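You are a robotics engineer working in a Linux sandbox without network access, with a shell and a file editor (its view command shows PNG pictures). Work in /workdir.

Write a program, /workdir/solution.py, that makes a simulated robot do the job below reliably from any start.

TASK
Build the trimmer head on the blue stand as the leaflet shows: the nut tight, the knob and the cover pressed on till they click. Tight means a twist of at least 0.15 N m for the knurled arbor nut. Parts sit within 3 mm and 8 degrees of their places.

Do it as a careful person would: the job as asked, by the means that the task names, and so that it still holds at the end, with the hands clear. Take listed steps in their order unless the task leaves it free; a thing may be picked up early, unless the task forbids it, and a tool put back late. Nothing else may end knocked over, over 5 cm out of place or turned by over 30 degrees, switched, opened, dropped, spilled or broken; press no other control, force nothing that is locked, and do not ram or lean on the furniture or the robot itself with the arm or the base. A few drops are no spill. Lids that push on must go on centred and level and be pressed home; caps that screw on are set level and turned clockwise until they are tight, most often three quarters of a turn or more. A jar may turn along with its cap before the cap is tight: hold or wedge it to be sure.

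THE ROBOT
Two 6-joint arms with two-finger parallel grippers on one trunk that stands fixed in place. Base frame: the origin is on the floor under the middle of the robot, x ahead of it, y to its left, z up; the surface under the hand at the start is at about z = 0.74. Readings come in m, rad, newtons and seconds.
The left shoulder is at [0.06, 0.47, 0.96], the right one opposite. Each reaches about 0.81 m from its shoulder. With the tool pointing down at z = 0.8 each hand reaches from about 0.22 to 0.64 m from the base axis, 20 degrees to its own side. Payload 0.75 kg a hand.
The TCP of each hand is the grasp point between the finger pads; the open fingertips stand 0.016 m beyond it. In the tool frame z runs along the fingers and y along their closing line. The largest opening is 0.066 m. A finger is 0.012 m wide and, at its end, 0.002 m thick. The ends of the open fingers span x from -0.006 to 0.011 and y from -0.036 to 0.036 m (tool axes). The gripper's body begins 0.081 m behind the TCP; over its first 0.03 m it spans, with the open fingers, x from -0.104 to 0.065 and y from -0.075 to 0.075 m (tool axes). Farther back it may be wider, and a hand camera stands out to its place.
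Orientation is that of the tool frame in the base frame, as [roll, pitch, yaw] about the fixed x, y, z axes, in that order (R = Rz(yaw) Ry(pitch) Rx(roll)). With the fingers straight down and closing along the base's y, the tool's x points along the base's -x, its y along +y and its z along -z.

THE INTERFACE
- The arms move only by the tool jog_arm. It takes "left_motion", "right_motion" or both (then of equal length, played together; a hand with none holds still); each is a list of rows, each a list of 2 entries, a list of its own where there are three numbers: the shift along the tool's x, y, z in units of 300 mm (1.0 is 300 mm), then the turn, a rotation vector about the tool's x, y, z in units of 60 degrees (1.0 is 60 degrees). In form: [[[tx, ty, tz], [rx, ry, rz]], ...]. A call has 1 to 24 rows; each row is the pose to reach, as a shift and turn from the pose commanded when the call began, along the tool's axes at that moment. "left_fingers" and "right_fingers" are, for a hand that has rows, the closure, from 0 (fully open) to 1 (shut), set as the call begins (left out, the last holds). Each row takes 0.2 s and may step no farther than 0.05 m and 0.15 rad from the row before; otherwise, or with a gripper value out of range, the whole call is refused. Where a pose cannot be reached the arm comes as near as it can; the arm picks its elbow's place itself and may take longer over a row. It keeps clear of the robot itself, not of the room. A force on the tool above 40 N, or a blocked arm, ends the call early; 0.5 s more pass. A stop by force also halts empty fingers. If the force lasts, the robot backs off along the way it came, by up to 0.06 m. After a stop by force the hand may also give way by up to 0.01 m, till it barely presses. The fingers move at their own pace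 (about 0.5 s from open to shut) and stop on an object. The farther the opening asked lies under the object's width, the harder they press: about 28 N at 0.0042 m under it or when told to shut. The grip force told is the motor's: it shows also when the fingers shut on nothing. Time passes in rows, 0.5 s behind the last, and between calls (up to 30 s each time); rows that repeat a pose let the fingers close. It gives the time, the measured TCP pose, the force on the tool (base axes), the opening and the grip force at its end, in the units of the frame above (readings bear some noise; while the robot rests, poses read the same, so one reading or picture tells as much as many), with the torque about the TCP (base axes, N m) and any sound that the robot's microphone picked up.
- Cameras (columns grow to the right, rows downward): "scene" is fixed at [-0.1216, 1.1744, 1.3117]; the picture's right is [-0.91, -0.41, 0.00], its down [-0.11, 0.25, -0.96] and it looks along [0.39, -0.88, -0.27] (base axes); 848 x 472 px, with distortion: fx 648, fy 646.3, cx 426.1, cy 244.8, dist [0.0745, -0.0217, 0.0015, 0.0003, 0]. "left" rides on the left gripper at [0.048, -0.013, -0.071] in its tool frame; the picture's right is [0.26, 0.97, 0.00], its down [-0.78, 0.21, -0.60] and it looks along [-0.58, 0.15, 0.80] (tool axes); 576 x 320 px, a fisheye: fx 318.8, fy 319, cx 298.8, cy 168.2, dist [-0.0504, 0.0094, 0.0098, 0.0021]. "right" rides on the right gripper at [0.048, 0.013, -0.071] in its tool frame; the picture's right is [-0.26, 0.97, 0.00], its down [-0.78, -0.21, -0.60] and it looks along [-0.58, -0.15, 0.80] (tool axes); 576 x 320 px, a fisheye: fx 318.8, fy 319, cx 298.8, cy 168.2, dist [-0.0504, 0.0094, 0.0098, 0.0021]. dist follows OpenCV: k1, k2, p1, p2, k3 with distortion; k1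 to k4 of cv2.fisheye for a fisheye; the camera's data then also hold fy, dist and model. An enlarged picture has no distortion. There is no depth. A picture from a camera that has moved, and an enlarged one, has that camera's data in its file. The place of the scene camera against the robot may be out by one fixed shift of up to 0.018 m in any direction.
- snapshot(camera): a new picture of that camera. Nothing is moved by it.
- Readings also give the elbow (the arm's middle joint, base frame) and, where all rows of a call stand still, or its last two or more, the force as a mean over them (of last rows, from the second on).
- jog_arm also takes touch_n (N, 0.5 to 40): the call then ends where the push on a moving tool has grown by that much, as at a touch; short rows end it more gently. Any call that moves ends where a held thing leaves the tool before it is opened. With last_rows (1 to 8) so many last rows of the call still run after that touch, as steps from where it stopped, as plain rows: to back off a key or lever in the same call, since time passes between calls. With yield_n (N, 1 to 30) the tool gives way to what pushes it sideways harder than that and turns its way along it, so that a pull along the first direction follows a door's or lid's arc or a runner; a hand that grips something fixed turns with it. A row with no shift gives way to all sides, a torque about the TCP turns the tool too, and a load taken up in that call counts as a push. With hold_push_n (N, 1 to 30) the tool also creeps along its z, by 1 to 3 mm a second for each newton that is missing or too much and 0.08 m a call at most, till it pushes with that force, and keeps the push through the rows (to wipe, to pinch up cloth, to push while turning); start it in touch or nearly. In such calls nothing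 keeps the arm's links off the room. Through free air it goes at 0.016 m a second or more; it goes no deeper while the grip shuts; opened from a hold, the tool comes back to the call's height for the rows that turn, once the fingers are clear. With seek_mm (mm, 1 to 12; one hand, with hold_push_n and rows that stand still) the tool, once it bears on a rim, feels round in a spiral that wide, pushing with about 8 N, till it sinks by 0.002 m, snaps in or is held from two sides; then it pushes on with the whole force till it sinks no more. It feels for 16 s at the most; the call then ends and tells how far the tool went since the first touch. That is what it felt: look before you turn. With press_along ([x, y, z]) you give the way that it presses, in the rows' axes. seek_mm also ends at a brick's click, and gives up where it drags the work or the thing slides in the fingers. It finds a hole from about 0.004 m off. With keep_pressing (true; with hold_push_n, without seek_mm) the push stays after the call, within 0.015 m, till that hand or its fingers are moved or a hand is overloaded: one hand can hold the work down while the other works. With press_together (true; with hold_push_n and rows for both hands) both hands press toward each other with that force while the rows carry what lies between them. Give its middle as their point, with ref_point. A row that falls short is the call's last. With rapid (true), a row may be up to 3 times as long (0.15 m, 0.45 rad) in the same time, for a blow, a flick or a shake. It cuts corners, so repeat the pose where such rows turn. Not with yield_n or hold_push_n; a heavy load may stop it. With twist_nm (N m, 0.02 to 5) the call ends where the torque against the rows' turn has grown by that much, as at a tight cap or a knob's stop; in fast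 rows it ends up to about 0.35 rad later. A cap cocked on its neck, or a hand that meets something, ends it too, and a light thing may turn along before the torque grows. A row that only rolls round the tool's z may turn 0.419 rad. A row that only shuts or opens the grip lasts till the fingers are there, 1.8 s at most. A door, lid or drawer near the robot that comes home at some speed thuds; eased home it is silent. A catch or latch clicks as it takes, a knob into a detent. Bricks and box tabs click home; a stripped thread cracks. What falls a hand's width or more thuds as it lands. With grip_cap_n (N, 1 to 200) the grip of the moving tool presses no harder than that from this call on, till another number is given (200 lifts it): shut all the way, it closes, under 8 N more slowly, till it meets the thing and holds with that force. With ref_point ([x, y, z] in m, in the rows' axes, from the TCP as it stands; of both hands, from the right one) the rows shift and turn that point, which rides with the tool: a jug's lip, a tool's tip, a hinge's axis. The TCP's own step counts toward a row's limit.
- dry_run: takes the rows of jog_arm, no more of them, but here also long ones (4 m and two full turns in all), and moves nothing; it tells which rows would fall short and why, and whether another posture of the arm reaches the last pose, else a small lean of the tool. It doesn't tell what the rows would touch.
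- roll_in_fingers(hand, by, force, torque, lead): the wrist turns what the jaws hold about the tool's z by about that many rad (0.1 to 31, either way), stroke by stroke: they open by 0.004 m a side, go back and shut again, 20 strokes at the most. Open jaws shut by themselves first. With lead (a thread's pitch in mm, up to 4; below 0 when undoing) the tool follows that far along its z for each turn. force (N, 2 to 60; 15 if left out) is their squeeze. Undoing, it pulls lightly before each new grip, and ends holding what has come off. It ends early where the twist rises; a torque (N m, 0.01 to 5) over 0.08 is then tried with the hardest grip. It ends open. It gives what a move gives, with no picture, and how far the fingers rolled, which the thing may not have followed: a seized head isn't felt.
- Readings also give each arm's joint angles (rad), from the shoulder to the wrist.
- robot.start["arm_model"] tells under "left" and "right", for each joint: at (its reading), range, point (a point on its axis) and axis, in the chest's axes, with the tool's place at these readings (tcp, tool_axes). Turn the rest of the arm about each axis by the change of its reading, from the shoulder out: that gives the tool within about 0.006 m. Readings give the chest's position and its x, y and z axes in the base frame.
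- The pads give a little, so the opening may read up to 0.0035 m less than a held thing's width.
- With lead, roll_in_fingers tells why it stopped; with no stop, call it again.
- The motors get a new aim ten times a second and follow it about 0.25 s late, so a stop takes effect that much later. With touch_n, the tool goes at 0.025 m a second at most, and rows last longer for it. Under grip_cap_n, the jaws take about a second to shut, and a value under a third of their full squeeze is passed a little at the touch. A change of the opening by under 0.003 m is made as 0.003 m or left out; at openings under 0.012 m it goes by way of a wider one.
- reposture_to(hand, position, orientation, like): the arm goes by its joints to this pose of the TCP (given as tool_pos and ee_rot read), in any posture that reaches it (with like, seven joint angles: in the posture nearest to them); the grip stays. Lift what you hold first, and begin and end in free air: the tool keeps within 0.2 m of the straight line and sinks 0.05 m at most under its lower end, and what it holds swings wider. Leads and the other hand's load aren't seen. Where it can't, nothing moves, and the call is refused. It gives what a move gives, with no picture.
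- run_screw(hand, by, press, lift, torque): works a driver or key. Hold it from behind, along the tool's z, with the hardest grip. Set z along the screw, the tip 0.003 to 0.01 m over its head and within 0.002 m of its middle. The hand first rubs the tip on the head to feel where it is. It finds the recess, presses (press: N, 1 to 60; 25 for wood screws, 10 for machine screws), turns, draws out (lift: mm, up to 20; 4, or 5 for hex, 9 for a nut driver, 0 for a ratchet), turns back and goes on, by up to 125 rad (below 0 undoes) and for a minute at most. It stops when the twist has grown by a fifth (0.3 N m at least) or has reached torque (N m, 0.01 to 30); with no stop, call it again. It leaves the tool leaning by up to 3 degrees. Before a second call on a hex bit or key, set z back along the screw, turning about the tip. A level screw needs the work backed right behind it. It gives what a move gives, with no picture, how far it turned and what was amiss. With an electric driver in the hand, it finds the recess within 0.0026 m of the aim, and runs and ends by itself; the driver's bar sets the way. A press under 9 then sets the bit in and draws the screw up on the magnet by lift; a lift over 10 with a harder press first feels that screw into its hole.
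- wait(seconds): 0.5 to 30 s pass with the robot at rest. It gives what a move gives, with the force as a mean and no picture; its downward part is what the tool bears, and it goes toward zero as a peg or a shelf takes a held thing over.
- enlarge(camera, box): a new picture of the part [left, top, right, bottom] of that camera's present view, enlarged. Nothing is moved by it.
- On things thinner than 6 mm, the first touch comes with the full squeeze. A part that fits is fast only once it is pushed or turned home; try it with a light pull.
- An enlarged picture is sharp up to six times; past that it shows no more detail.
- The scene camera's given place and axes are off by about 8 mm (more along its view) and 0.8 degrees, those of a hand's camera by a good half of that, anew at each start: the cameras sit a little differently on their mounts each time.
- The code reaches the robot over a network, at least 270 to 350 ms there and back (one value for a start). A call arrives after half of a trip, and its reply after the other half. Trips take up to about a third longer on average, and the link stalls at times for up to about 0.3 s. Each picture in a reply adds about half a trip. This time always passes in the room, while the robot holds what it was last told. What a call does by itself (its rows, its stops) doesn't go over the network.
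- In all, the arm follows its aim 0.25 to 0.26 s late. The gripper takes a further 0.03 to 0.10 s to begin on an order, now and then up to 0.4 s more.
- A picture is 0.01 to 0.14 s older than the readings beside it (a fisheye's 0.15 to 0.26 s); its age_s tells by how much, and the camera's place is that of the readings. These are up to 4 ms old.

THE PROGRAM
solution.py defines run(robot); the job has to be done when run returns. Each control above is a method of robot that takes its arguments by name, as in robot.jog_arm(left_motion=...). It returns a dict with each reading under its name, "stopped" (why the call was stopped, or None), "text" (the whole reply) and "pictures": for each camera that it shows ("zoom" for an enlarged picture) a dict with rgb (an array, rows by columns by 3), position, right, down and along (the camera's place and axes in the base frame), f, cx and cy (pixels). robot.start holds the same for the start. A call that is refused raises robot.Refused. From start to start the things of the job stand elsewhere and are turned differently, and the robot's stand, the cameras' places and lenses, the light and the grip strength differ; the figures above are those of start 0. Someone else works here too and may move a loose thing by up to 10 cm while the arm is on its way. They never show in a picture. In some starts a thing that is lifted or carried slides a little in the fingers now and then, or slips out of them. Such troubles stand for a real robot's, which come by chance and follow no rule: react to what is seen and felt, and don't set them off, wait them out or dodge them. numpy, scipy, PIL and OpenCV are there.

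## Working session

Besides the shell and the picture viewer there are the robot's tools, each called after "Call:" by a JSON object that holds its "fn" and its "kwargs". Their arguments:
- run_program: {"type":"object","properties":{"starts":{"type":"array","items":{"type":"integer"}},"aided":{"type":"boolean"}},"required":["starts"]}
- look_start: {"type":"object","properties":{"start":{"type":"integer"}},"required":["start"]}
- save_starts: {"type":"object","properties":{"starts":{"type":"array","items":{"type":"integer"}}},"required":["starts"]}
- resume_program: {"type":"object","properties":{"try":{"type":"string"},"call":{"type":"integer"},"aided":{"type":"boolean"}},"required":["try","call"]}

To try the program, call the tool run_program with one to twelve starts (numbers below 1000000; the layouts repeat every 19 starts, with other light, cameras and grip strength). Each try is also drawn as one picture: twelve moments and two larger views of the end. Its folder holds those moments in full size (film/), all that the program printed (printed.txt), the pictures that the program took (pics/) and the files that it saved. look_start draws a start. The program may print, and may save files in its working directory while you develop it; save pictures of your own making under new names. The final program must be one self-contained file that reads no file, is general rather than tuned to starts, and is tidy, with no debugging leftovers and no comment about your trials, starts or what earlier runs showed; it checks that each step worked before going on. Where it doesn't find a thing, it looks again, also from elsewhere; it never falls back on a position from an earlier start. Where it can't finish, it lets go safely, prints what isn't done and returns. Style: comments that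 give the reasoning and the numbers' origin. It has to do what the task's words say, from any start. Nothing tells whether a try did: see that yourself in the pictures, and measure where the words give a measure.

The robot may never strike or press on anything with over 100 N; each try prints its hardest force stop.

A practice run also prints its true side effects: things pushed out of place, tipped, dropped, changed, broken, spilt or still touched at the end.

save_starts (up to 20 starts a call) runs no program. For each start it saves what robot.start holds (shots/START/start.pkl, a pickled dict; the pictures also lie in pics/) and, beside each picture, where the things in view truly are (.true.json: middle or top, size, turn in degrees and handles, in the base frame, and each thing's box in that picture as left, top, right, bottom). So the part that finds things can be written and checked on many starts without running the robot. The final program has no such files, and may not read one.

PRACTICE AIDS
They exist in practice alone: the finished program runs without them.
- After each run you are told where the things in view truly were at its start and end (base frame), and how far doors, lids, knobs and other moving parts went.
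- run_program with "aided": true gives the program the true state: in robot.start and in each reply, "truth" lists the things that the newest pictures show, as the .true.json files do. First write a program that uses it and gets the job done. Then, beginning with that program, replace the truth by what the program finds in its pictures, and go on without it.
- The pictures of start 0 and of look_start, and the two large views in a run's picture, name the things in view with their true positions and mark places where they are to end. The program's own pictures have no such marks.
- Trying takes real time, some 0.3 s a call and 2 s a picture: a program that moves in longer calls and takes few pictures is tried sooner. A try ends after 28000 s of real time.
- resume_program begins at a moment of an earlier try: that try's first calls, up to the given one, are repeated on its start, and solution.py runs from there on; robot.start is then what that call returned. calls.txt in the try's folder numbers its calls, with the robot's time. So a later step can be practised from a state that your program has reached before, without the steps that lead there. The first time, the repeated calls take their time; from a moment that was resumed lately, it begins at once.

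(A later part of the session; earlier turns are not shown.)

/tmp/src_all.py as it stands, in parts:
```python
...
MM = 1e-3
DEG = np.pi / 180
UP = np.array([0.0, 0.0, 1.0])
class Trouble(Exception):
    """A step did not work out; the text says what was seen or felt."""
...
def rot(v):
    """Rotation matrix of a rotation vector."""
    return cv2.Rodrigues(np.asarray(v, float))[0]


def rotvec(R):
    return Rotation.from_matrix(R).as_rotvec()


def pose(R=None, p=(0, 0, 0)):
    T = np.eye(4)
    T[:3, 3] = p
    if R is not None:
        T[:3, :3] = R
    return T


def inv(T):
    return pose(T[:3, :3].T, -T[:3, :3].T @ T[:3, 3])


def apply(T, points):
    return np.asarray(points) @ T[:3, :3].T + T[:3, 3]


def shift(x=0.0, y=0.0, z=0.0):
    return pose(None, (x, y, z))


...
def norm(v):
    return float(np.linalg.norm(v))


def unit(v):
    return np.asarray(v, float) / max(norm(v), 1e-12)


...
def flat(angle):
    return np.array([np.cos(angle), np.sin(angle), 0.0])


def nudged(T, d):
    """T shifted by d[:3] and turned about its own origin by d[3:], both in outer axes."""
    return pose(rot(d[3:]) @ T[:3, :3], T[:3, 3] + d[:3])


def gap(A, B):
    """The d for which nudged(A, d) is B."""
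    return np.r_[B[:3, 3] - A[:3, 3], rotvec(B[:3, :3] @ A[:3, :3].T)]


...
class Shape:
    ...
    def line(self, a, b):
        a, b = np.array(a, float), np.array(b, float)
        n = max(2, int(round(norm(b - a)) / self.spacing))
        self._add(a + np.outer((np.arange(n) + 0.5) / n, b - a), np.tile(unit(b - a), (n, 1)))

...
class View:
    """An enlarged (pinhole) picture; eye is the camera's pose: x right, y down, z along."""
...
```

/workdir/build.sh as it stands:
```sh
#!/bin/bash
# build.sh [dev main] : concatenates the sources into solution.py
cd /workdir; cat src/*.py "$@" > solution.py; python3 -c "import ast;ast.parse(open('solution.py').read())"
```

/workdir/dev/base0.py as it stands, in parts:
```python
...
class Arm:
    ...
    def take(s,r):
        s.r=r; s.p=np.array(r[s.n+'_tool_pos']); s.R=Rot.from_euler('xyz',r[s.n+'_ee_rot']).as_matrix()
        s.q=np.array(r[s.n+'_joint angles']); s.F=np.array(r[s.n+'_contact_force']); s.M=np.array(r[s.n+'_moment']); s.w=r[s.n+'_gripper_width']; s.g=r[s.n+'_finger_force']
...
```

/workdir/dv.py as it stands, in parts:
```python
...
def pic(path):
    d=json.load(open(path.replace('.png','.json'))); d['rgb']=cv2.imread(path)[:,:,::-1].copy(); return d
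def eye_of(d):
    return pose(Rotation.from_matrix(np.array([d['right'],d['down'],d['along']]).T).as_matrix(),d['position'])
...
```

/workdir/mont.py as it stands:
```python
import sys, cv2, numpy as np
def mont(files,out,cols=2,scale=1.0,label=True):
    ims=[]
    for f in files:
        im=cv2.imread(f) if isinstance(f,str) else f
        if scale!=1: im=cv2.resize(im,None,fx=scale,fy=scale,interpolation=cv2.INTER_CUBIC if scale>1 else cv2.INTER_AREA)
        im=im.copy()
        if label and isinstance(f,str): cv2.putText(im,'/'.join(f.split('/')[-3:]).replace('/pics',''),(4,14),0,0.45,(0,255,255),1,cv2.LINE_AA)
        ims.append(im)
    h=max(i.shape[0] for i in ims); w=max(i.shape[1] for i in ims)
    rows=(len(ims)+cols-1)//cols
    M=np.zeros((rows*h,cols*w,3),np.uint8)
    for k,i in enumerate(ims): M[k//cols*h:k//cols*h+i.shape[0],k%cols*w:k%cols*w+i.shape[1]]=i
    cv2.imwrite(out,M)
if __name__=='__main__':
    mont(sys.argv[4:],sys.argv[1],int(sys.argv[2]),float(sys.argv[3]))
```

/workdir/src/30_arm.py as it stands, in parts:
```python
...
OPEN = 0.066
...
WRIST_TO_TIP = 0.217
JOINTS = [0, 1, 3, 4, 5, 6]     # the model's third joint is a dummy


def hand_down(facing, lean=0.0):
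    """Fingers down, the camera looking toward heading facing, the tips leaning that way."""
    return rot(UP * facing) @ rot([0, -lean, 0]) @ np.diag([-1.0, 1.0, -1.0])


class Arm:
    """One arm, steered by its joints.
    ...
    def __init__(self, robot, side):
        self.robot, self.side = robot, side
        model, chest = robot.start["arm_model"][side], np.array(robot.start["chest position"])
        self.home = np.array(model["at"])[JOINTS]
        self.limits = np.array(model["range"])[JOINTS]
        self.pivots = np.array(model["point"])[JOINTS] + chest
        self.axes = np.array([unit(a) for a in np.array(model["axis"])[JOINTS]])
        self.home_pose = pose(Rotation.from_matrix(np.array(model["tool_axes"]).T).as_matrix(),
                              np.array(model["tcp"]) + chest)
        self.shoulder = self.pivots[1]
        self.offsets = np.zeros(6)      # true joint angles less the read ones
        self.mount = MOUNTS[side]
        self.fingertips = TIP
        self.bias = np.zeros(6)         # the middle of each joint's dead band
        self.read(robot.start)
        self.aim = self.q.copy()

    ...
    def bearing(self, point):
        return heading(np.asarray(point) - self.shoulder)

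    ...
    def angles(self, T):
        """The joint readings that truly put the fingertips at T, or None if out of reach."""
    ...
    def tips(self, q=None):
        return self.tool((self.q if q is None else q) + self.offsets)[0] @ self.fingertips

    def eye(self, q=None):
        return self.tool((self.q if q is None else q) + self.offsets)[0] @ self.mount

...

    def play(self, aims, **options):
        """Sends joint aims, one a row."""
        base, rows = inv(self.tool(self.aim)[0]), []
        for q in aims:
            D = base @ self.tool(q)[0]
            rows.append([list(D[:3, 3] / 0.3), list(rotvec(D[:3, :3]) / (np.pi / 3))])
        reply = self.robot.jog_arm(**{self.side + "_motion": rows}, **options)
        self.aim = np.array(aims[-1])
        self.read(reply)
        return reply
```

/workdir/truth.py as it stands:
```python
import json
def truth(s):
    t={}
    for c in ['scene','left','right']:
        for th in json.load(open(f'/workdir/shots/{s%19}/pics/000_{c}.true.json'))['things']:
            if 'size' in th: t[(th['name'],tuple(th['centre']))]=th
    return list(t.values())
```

View /workdir/v/a.png

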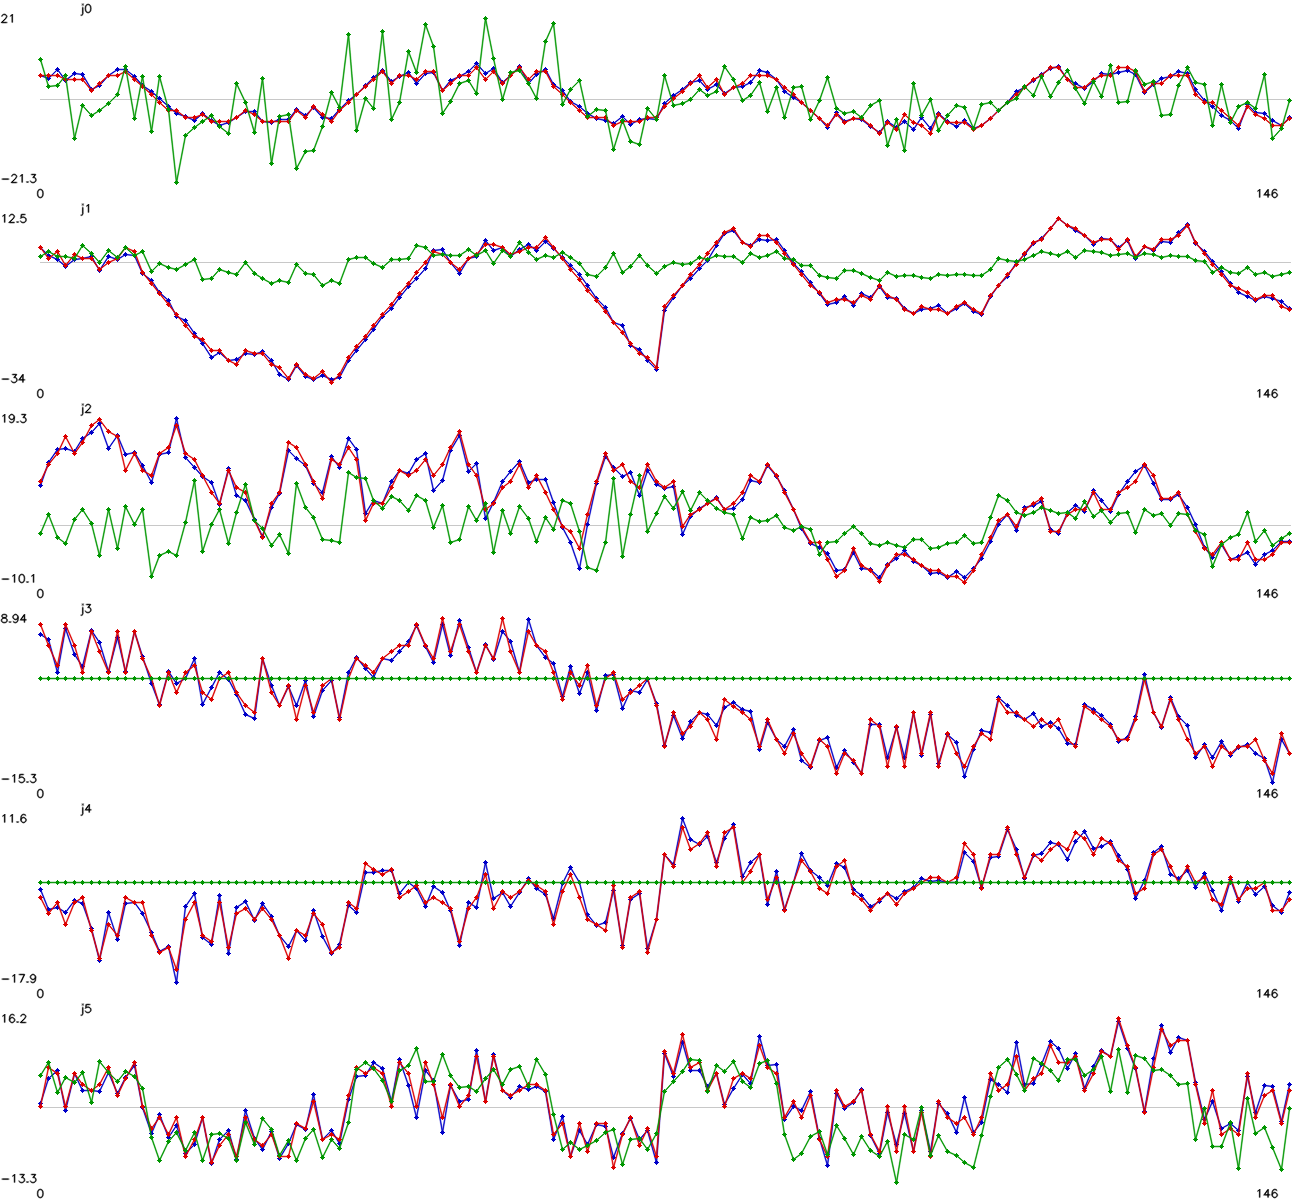

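```bash
cd /workdir && cat > maps.py <<'E'
from dv import *
ims=[]
for s in range(19):
    k=330; im=np.full((290,400,3),255,np.uint8)
    f=lambda p:(int(200-p[1]*k),int(290-(p[0]-.02)*k))
    for sg in(1,-1):
        cv2.circle(im,f((.06,.47*sg)),int(.57*k),(200,200,255),1); cv2.circle(im,f((.06,.47*sg)),int(.68*k),(230,230,230),1); cv2.circle(im,f((.06,.47*sg)),6,(0,0,0),-1)
    T=sorted(truth(s),key=lambda t:-t['size'][0]*t['size'][1])
    for t in T:
        n=t['name'].split()[-1]; c=t['centre']
        col=dict(board=(170,220,170),stand=(220,100,0),housing=(120,120,120),washer=(200,0,200),nut=(0,160,220),eyelet=(0,0,255),spring=(0,0,0),spool=(60,60,60),knob=(150,50,120),cover=(200,120,200)).get(n,(100,200,200))
        if n in('board','eyelet') or n not in 'stand housing washer nut spring spool knob cover':
            P=[np.array(c[:2])+rot(UP*t['yaw']*DEG)[:2,:2]@(np.array(t['size'][:2])*[a,b]/2) for a,b in((1,1),(1,-1),(-1,-1),(-1,1))]
            cv2.fillPoly(im,[np.array([f(p) for p in P])],col)
        else: cv2.circle(im,f(c),int(t['size'][0]/2*k),col,-1)
        if n in('stand','housing'):
            d=flat(t['yaw']*DEG)[:2]*.05; cv2.line(im,f(c[:2]-d),f(c[:2]+d),(255,255,255))
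    cv2.putText(im,str(s),(4,16),0,.6,(0,0,0),1); cv2.rectangle(im,(0,0),(399,289),(0,0,0)); ims.append(im)
mont(ims,'v/a.png',4)
print({t['name'] for s in range(19) for t in truth(s)})
E
python3 maps.py
```

```text
{'small laundry basket', 'bump knob', 'line eyelet', 'clamp washer', 'wound line spool', 'knurled arbor nut', 'head cover', 'housing board', 'arbor stand', 'spool board', 'trimmer head leaflet', 'head housing', 'bump spring'}
```

View /workdir/v/a.png

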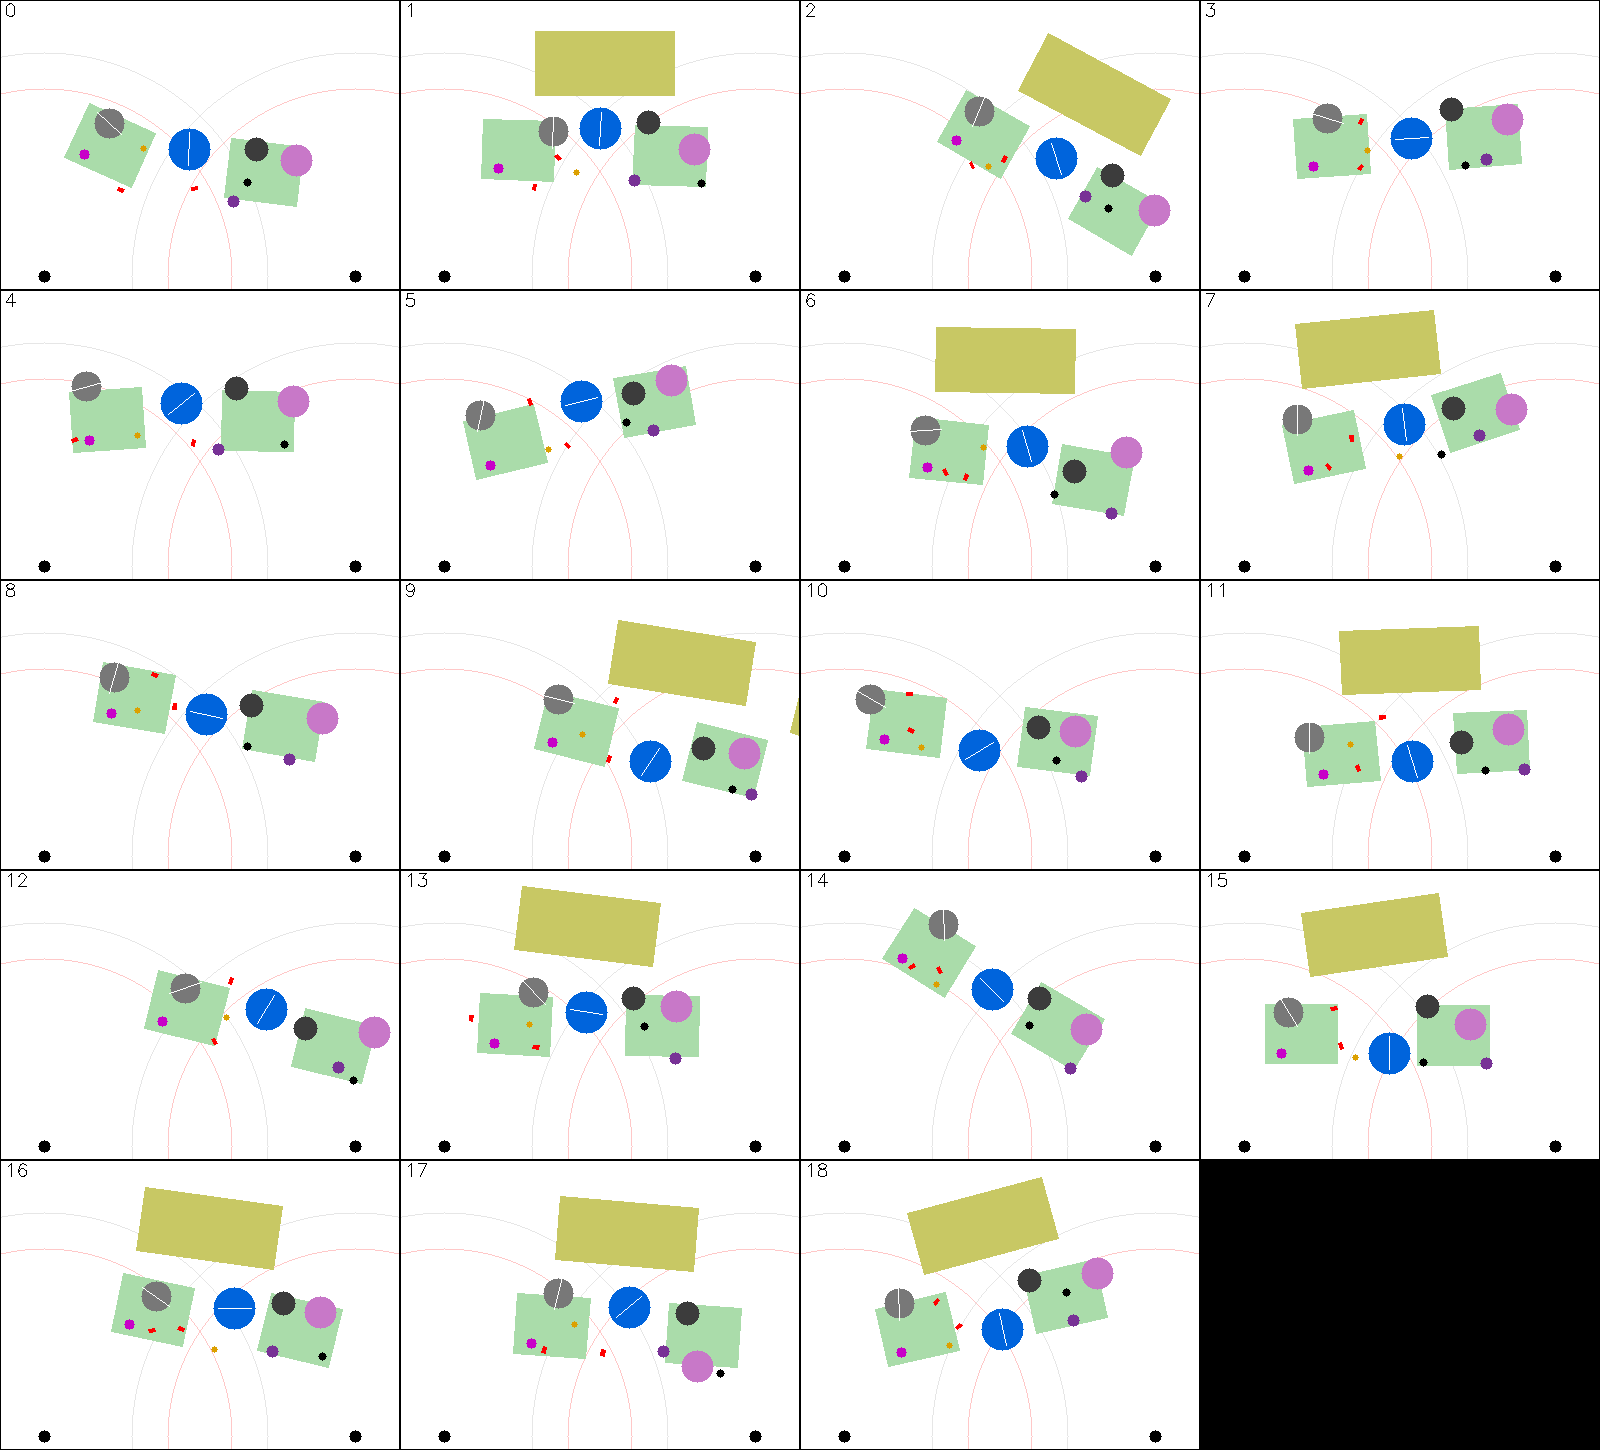

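```bash
cd /workdir && cat shots/0/pics/000_scene.json shots/0/pics/000_left.json; python3 mont.py v/a.png 4 0.5 shots/{0..18}/pics/000_scene.png
```

```text
{"position": [-0.1216, 1.1744, 1.3117], "right": [-0.9125, -0.4092, 0.0], "down": [-0.1103, 0.2461, -0.963], "along": [0.394, -0.8787, -0.2697], "f": 648.0, "cx": 426.1, "cy": 244.8, "fy": 646.3, "dist": [0.0745, -0.0217, 0.0015, 0.0003, 0], "model": "radial", "age_s": 0.109}{"position": [0.3236, 0.2292, 1.064], "right": [-0.2522, 0.9675, 0.0177], "down": [0.7869, 0.1944, 0.5857], "along": [0.5632, 0.1616, -0.8104], "f": 318.8, "cx": 298.8, "cy": 168.2, "fy": 319.0, "dist": [-0.0504, 0.0094, 0.0098, 0.0021], "model": "fisheye", "age_s": 0.17}
```

View /workdir/v/a.png

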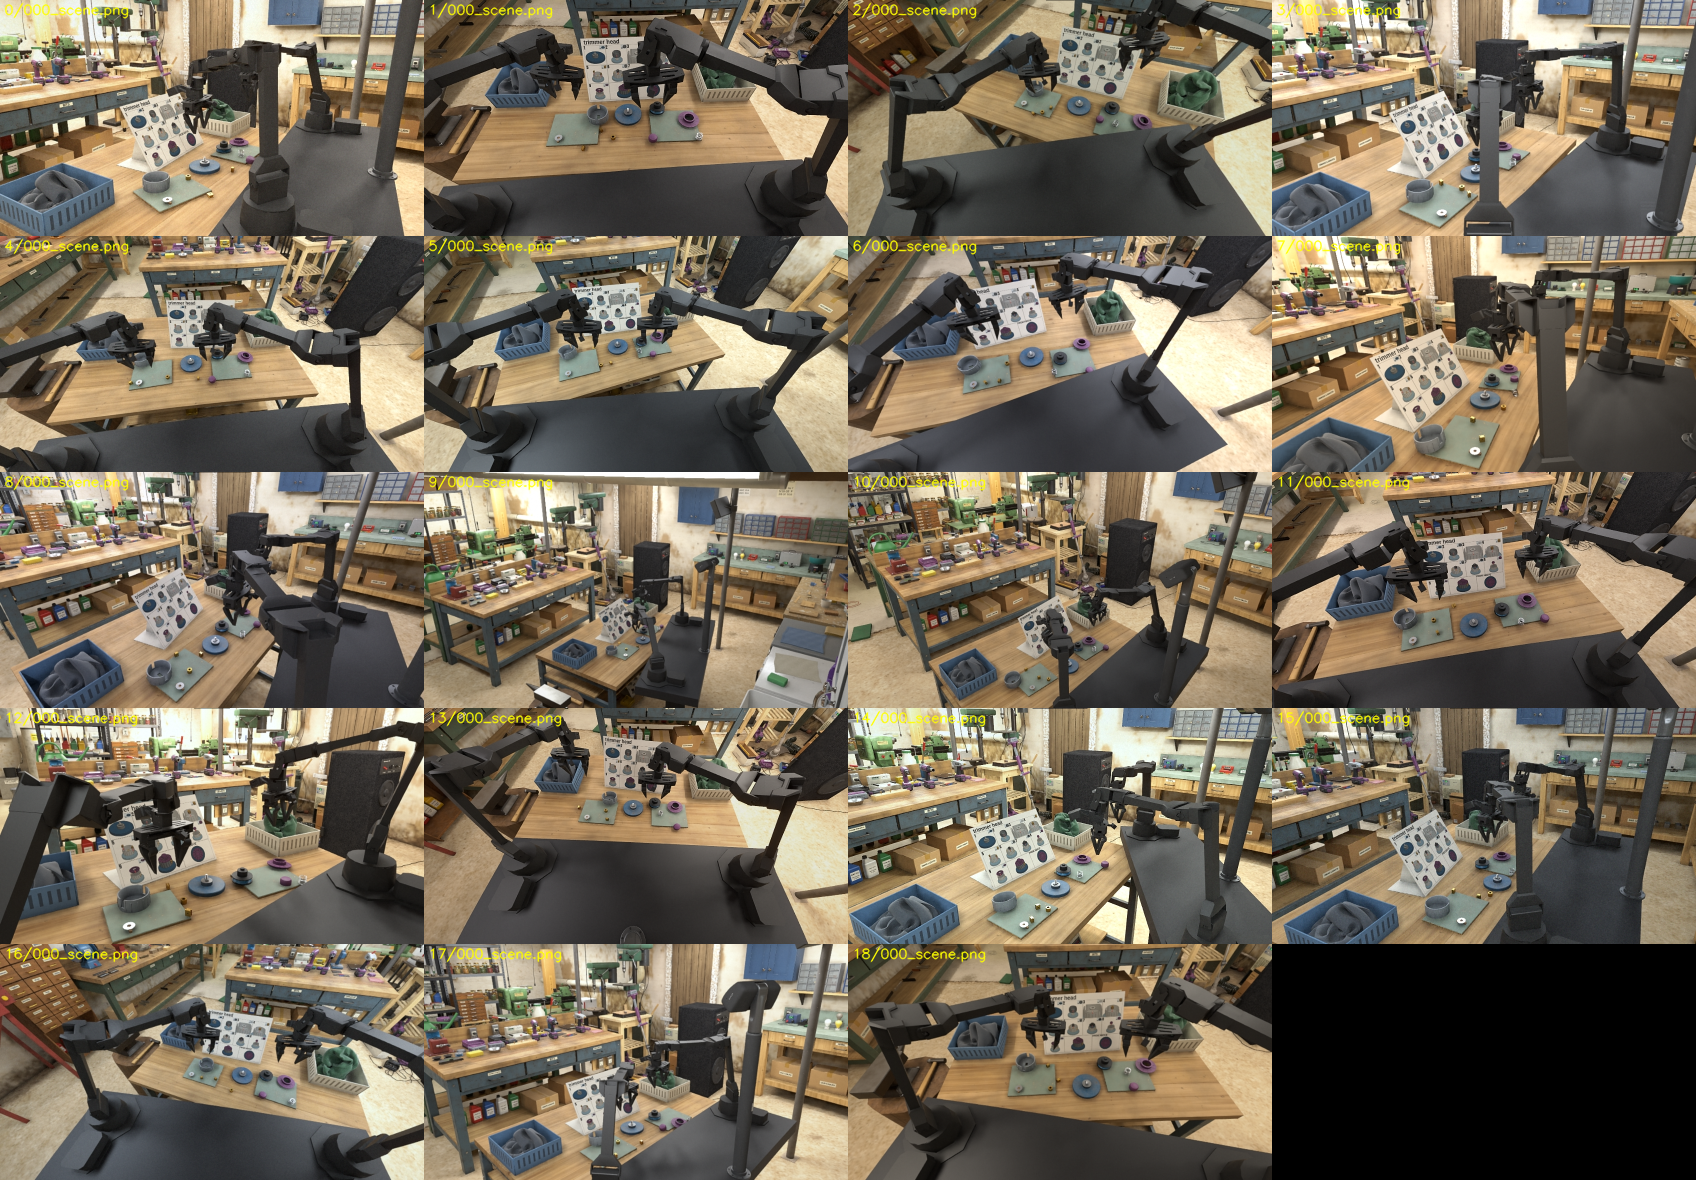

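```bash
cd /workdir && cat > maps2.py <<'E'
from dv import *
ims=[]
for s in (1,2,4,5,6,11,13,14,16,18,3,8):
    k=330; d=pic(f'shots/{s}/pics/000_scene.png'); E=eye_of(d)
    u,v=np.meshgrid(np.arange(400),np.arange(290)); P=np.stack([(290-v)/k+.02,(200-u)/k,0*u+.74],-1).reshape(-1,3)
    c=apply(inv(E),P); uv=cv2.projectPoints(c,np.zeros(3),np.zeros(3),np.array([[d['f'],0,d['cx']],[0,d['fy'],d['cy']],[0,0,1]]),np.array(d['dist']))[0].reshape(290,400,2).astype(np.float32)
    im=cv2.remap(d['rgb'][:,:,::-1].copy(),uv,None,cv2.INTER_LINEAR)
    f=lambda p:(int(200-p[1]*k),int(290-(p[0]-.02)*k))
    for sg in(1,-1): cv2.circle(im,f((.06,.47*sg)),int(.57*k),(0,0,255),1)
    for x in(.1,.2,.3): cv2.line(im,f((x,.1)),f((x,-.1)),(0,255,0))
    cv2.putText(im,str(s),(4,16),0,.6,(0,255,0),1); ims.append(im)
mont(ims,'v/a.png',4)
# platform edge
for s,px in((1,[(200,352),(700,325)]),(13,[(300,268),(600,270)]),(4,[(300,377),(600,345)])):
    d=pic(f'shots/{s}/pics/000_scene.png'); E=eye_of(d)
    for p in px:
        r=E[:3,:3]@[(p[0]-d['cx'])/d['f'],(p[1]-d['cy'])/d['f'],1]
        print(s,[ (E[:3,3]+r*(z-E[2,3])/r[2])[:2] for z in(.82,.833)])
E
python3 maps2.py
```

```text
1 [array([0.1753, 0.3734]), array([0.1695, 0.3659])]
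1 [array([ 0.1565, -0.5393]), array([ 0.1511, -0.5287])]
13 [array([0.182 , 0.3326]), array([0.1758, 0.326 ])]
13 [array([ 0.203 , -0.4233]), array([ 0.1964, -0.4148])]
4 [array([0.1574, 0.2242]), array([0.1522, 0.2196])]
4 [array([ 0.1547, -0.4324]), array([ 0.1495, -0.4242])]
```

View /workdir/v/a.png

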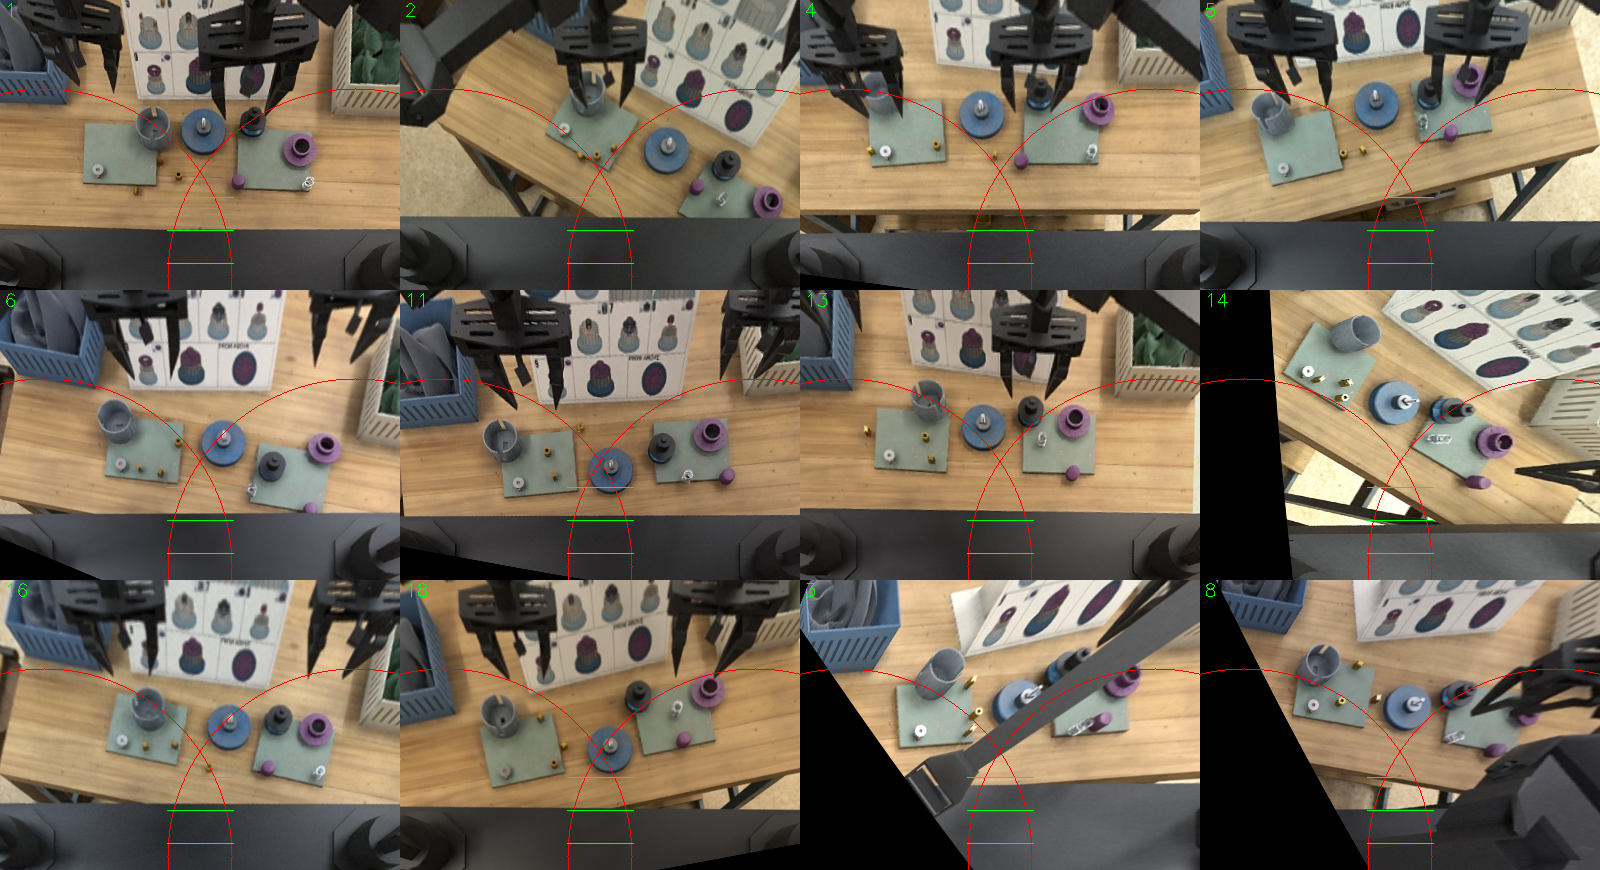

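```bash
cd /workdir && python3 - <<'E'
s=open('src/30_arm.py').read()
s=s.replace('''        self.bias = np.zeros(6)         # the middle of each joint's dead band
''','''        self.lens = robot.start["pictures"][side]
        self.drift = np.zeros(6)        # how far the dead bands lie off their usual places
''')
s=s[:s.index('    def play(self')]
s+='''    def dead_band(self, q):
        """The middle and the half width of the leads at which the joints stand still. The
        shoulder's grow with the weight's lever. (Measured as aim less reading, in free air.)"""
        lever = 0.306 * np.sin(q[1]) + 0.3 * np.sin(q[1] + q[2])
        return (self.drift + [0, -0.038 * lever, -0.008, 0, 0, 0],
                np.array([0.006, 0.028 * lever, 0.007, 0.003, 0.0025, 0.006]))

    def play(self, aims, **options):
        """Sends joint aims, one a row."""
        for first in range(0, len(aims), 24):
            base, rows = inv(self.tool(self.aim)[0]), []
            for q in aims[first:first + 24]:
                D = base @ self.tool(q)[0]
                rows.append([list(D[:3, 3] / 0.3), list(rotvec(D[:3, :3]) / (np.pi / 3))])
            self.read(self.robot.jog_arm(**{self.side + "_motion": rows}, **options))
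            self.aim = np.array(q)
            if self.reply["stopped"]:
                self.aim = self.q + self.dead_band(self.q)[0]
                return False
        return True

    def rows_to(self, start, end, stride=0.03):
        """Joint angles from start to end, in steps that a row may take."""
        step = gap(self.tool(start)[0], self.tool(start + 0.01 * (end - start))[0]) * 100
        last = gap(self.tool(end)[0], self.tool(end + 0.01 * (start - end))[0]) * 100
        n = int(max(norm(step[:3]) / stride, norm(last[:3]) / stride,
                    norm(step[3:]) / 0.11, norm(last[3:]) / 0.11)) + 1
        return [start + (end - start) * k / n for k in range(1, n + 1)]

    def follow(self, path, learn=True, **options):
        """Drives the joints along a path of joint angles, each with its lead."""
        start, aims, before, way = self.q, [self.aim], self.q, np.zeros(6)
        for q in path:
            way = np.where(np.abs(q - before) > 1e-5, np.sign(q - before), way)
            middle, half = self.dead_band(q)
            aims += self.rows_to(aims[-1], q + middle + way * half, 0.045)
            before = q
        done = self.play(aims[1:], **options)
        if done and learn:
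            lead = self.aim - self.q - middle
            slid = (self.q - start) * way > 0.002
            self.drift += 0.4 * (lead - np.where(slid, way * half, np.clip(lead, -half, half)))
        return done

    def sync(self, q):
        """Goes to q by an absolute command, which makes the aim known again. Free air only."""
        self.drift = np.zeros(6)
        aim = q + self.dead_band(q)[0]
        T = self.tool(aim)[0]
        self.read(self.robot.reposture_to(
            hand=self.side, position=list(T[:3, 3]), like=list(np.insert(aim, 2, 0)),
            orientation=list(Rotation.from_matrix(T[:3, :3]).as_euler("xyz"))))
        self.aim = aim

    def need(self, T):
        q = self.angles(T)
        if q is None:
            raise Trouble(f"the {self.side} arm does not reach {np.round(T[:3, 3], 3)}")
        return q

    def swing_to(self, T):
        return self.follow(self.rows_to(self.q, self.need(T)))

    def line_to(self, T, stride=0.008, **options):
        """Moves the fingertips along a straight line."""
        start = self.tips()
        way = gap(start, T)
        n = int(max(norm(way[:3]) / stride, norm(way[3:]) / 0.1)) + 1
        end = self.need(T)
        path = [self.angles(nudged(start, way * k / n)) for k in range(1, n)]
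        return self.follow([q for q in path if q is not None] + [end], **options)

    def settle(self, T, point=(0, 0, 0), play=0.4 * MM, height=1.0 * MM, tilt=0.015, tries=14):
        """Brings a point of the hand to where it is with the fingertips at T. Each joint that
        slips lands about 2.5 mrad off, so only those are moved that do more good than that."""
        scale = np.array([play, play, height, tilt, tilt, tilt])
        goal = T @ shift(*point)
        for _ in range(tries):
            now = self.tips() @ shift(*point)
            miss = gap(now, goal) / scale
            if max(norm(miss[:2]), np.abs(miss).max()) < 1:
                return True
            tool, J = self.tool(self.q + self.offsets)
            J[:3] += np.cross(J[3:].T, now[:3, 3] - tool[:3, 3]).T
            J /= scale[:, None]
            options = []
            for chosen in SUBSETS:
                step = np.zeros(6)
                step[chosen] = np.linalg.lstsq(J[:, chosen], miss, rcond=None)[0]
                options.append((norm(miss - J @ step) ** 2 + SCATTER ** 2 * norm(J[:, chosen]) ** 2, step))
            self.follow([self.q + min(options, key=lambda option: option[0])[1]])
        return False

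    def grip(self, opening, **options):
        """Sets the fingers' opening, 0 to grip; the arm rests in the middle of its dead bands."""
        rest = self.rows_to(self.aim, self.q + self.dead_band(self.q)[0])
        closure = float(np.clip(1 - opening / OPEN, 0, 1))
        self.play(rest + rest[-1:] * 3, **{self.side + "_fingers": closure}, **options)

    # --- the hand's camera

    def pixel(self, point):
        """Where a point lies in the fisheye picture."""
        c = apply(inv(self.eye()), point)
        angle = np.arctan2(norm(c[:2]), c[2])
        bent = angle * np.polyval(list(self.lens["dist"])[::-1] + [1], angle ** 2)
        return np.array([self.lens["cx"], self.lens["cy"]]) + self.lens["f"] * bent * unit(c[:2])

    def zoom(self, centre, half):
        """An enlarged picture round a pixel. It comes out square even if the box is flat."""
        rows, columns = self.lens["rgb"].shape[:2]
        half = int(np.clip(half, 48, columns // 2))     # under 48 px it gets no sharper
        x, y = int(np.clip(centre[0], half, columns - half)), int(np.clip(centre[1], 10, rows - 10))
        up = min(half, y, rows - y)
        reply = self.robot.enlarge(camera=self.side, box=[x - half, y - up, x + half, y + up])
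        return View(reply["pictures"]["zoom"], self.eye())

    def look(self, point, radius):
        distance = norm(point - self.eye()[:3, 3])
        return self.zoom(self.pixel(point), self.lens["f"] * np.arctan2(radius, distance))

'''
s=s.replace('''JOINTS = [0, 1, 3, 4, 5, 6]     # the model's third joint is a dummy
''','''JOINTS = [0, 1, 3, 4, 5, 6]     # the model's third joint is a dummy
SUBSETS = [[j for j in range(6) if n >> j & 1] for n in range(1, 64)]
SCATTER = 0.0005
''')
open('src/30_arm.py','w').write(s)
E
cat > dev/e2.py <<'E'
import pickle
np.set_printoptions(precision=1,suppress=True,linewidth=200)
def run(robot):
    log=[]; A=Arm(robot,'left'); B=Arm(robot,'right'); tag=['']
    rd=A.read
    def read(r):
        rd(r); log.append(dict(tag=tag[0],q=A.q,aim=None,F=A.force,M=A.moment,t=r['time_s'],J=A.tool(A.q)[1],T=A.tips(),mean=r.get('left_mean force')))
    A.read=read; pl=A.play
    def play(a,**k):
        r=pl(a,**k); log[-1]['aim']=A.aim; log[-1]['drift']=A.drift.copy(); return r
    A.play=play
    at=lambda A,p,l=0:pose(hand_down(A.bearing(p),l),p)
    B.sync(B.need(at(B,[.27,-.35,1.0]))); A.sync(A.need(at(A,[.33,.2,.95]))); A.grip(0)
    rng=np.random.default_rng(0)
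    for p,l in (([.33,.1,.83],0),([.33,-.04,.83],0),([.33,-.1,.83],.35)):
        A.swing_to(at(A,np.array(p)+[0,0,.04],l))
        for k in range(5):
            T=at(A,np.array(p)+rng.normal(0,.004,3),l); tag[0]='line'
            A.line_to(shift(z=.02)@T); A.line_to(T); n=len(log); tag[0]='settle'; ok=A.settle(T)
            print(ok,len(log)-n,*[gap(T,l_['T'])[:3]*1e3 for l_ in log[n-1:]],gap(T,A.tips())[3:]*1e3)
            T=shift(z=-.005)@A.tips(); tag[0]='down'; A.line_to(T,.002); print('   down',gap(T,A.tips())*1e3,'drift',A.drift*1e3)
    T=at(A,[.33,.03,.80]); A.swing_to(shift(z=.04)@T); A.line_to(T); tag[0]='press'
    for k in range(50):
        T=shift(z=-.003)@T; A.line_to(T,learn=False); print('%.1f'%(T[2,3]*1e3),A.tips()[:3,3]*1e3,A.force,(A.aim-A.q)*1e3)
        if A.force[2]>24: break
    a=A.aim.copy()
    for j,amp in enumerate((.04,.03,.03,.03,.03)):
        for k in (.33,.66,1,.5,0,-.33,-.66,-1,-.5,0):
            tag[0]='j%d'%j; A.play([a+np.eye(6)[j]*amp*k]*3)
    tag[0]='up'; A.line_to(at(A,[.33,.03,.86]))
    pickle.dump(log,open('log.pkl','wb'))
E
./build.sh dev/e2.py
```

```text
(no output)
```

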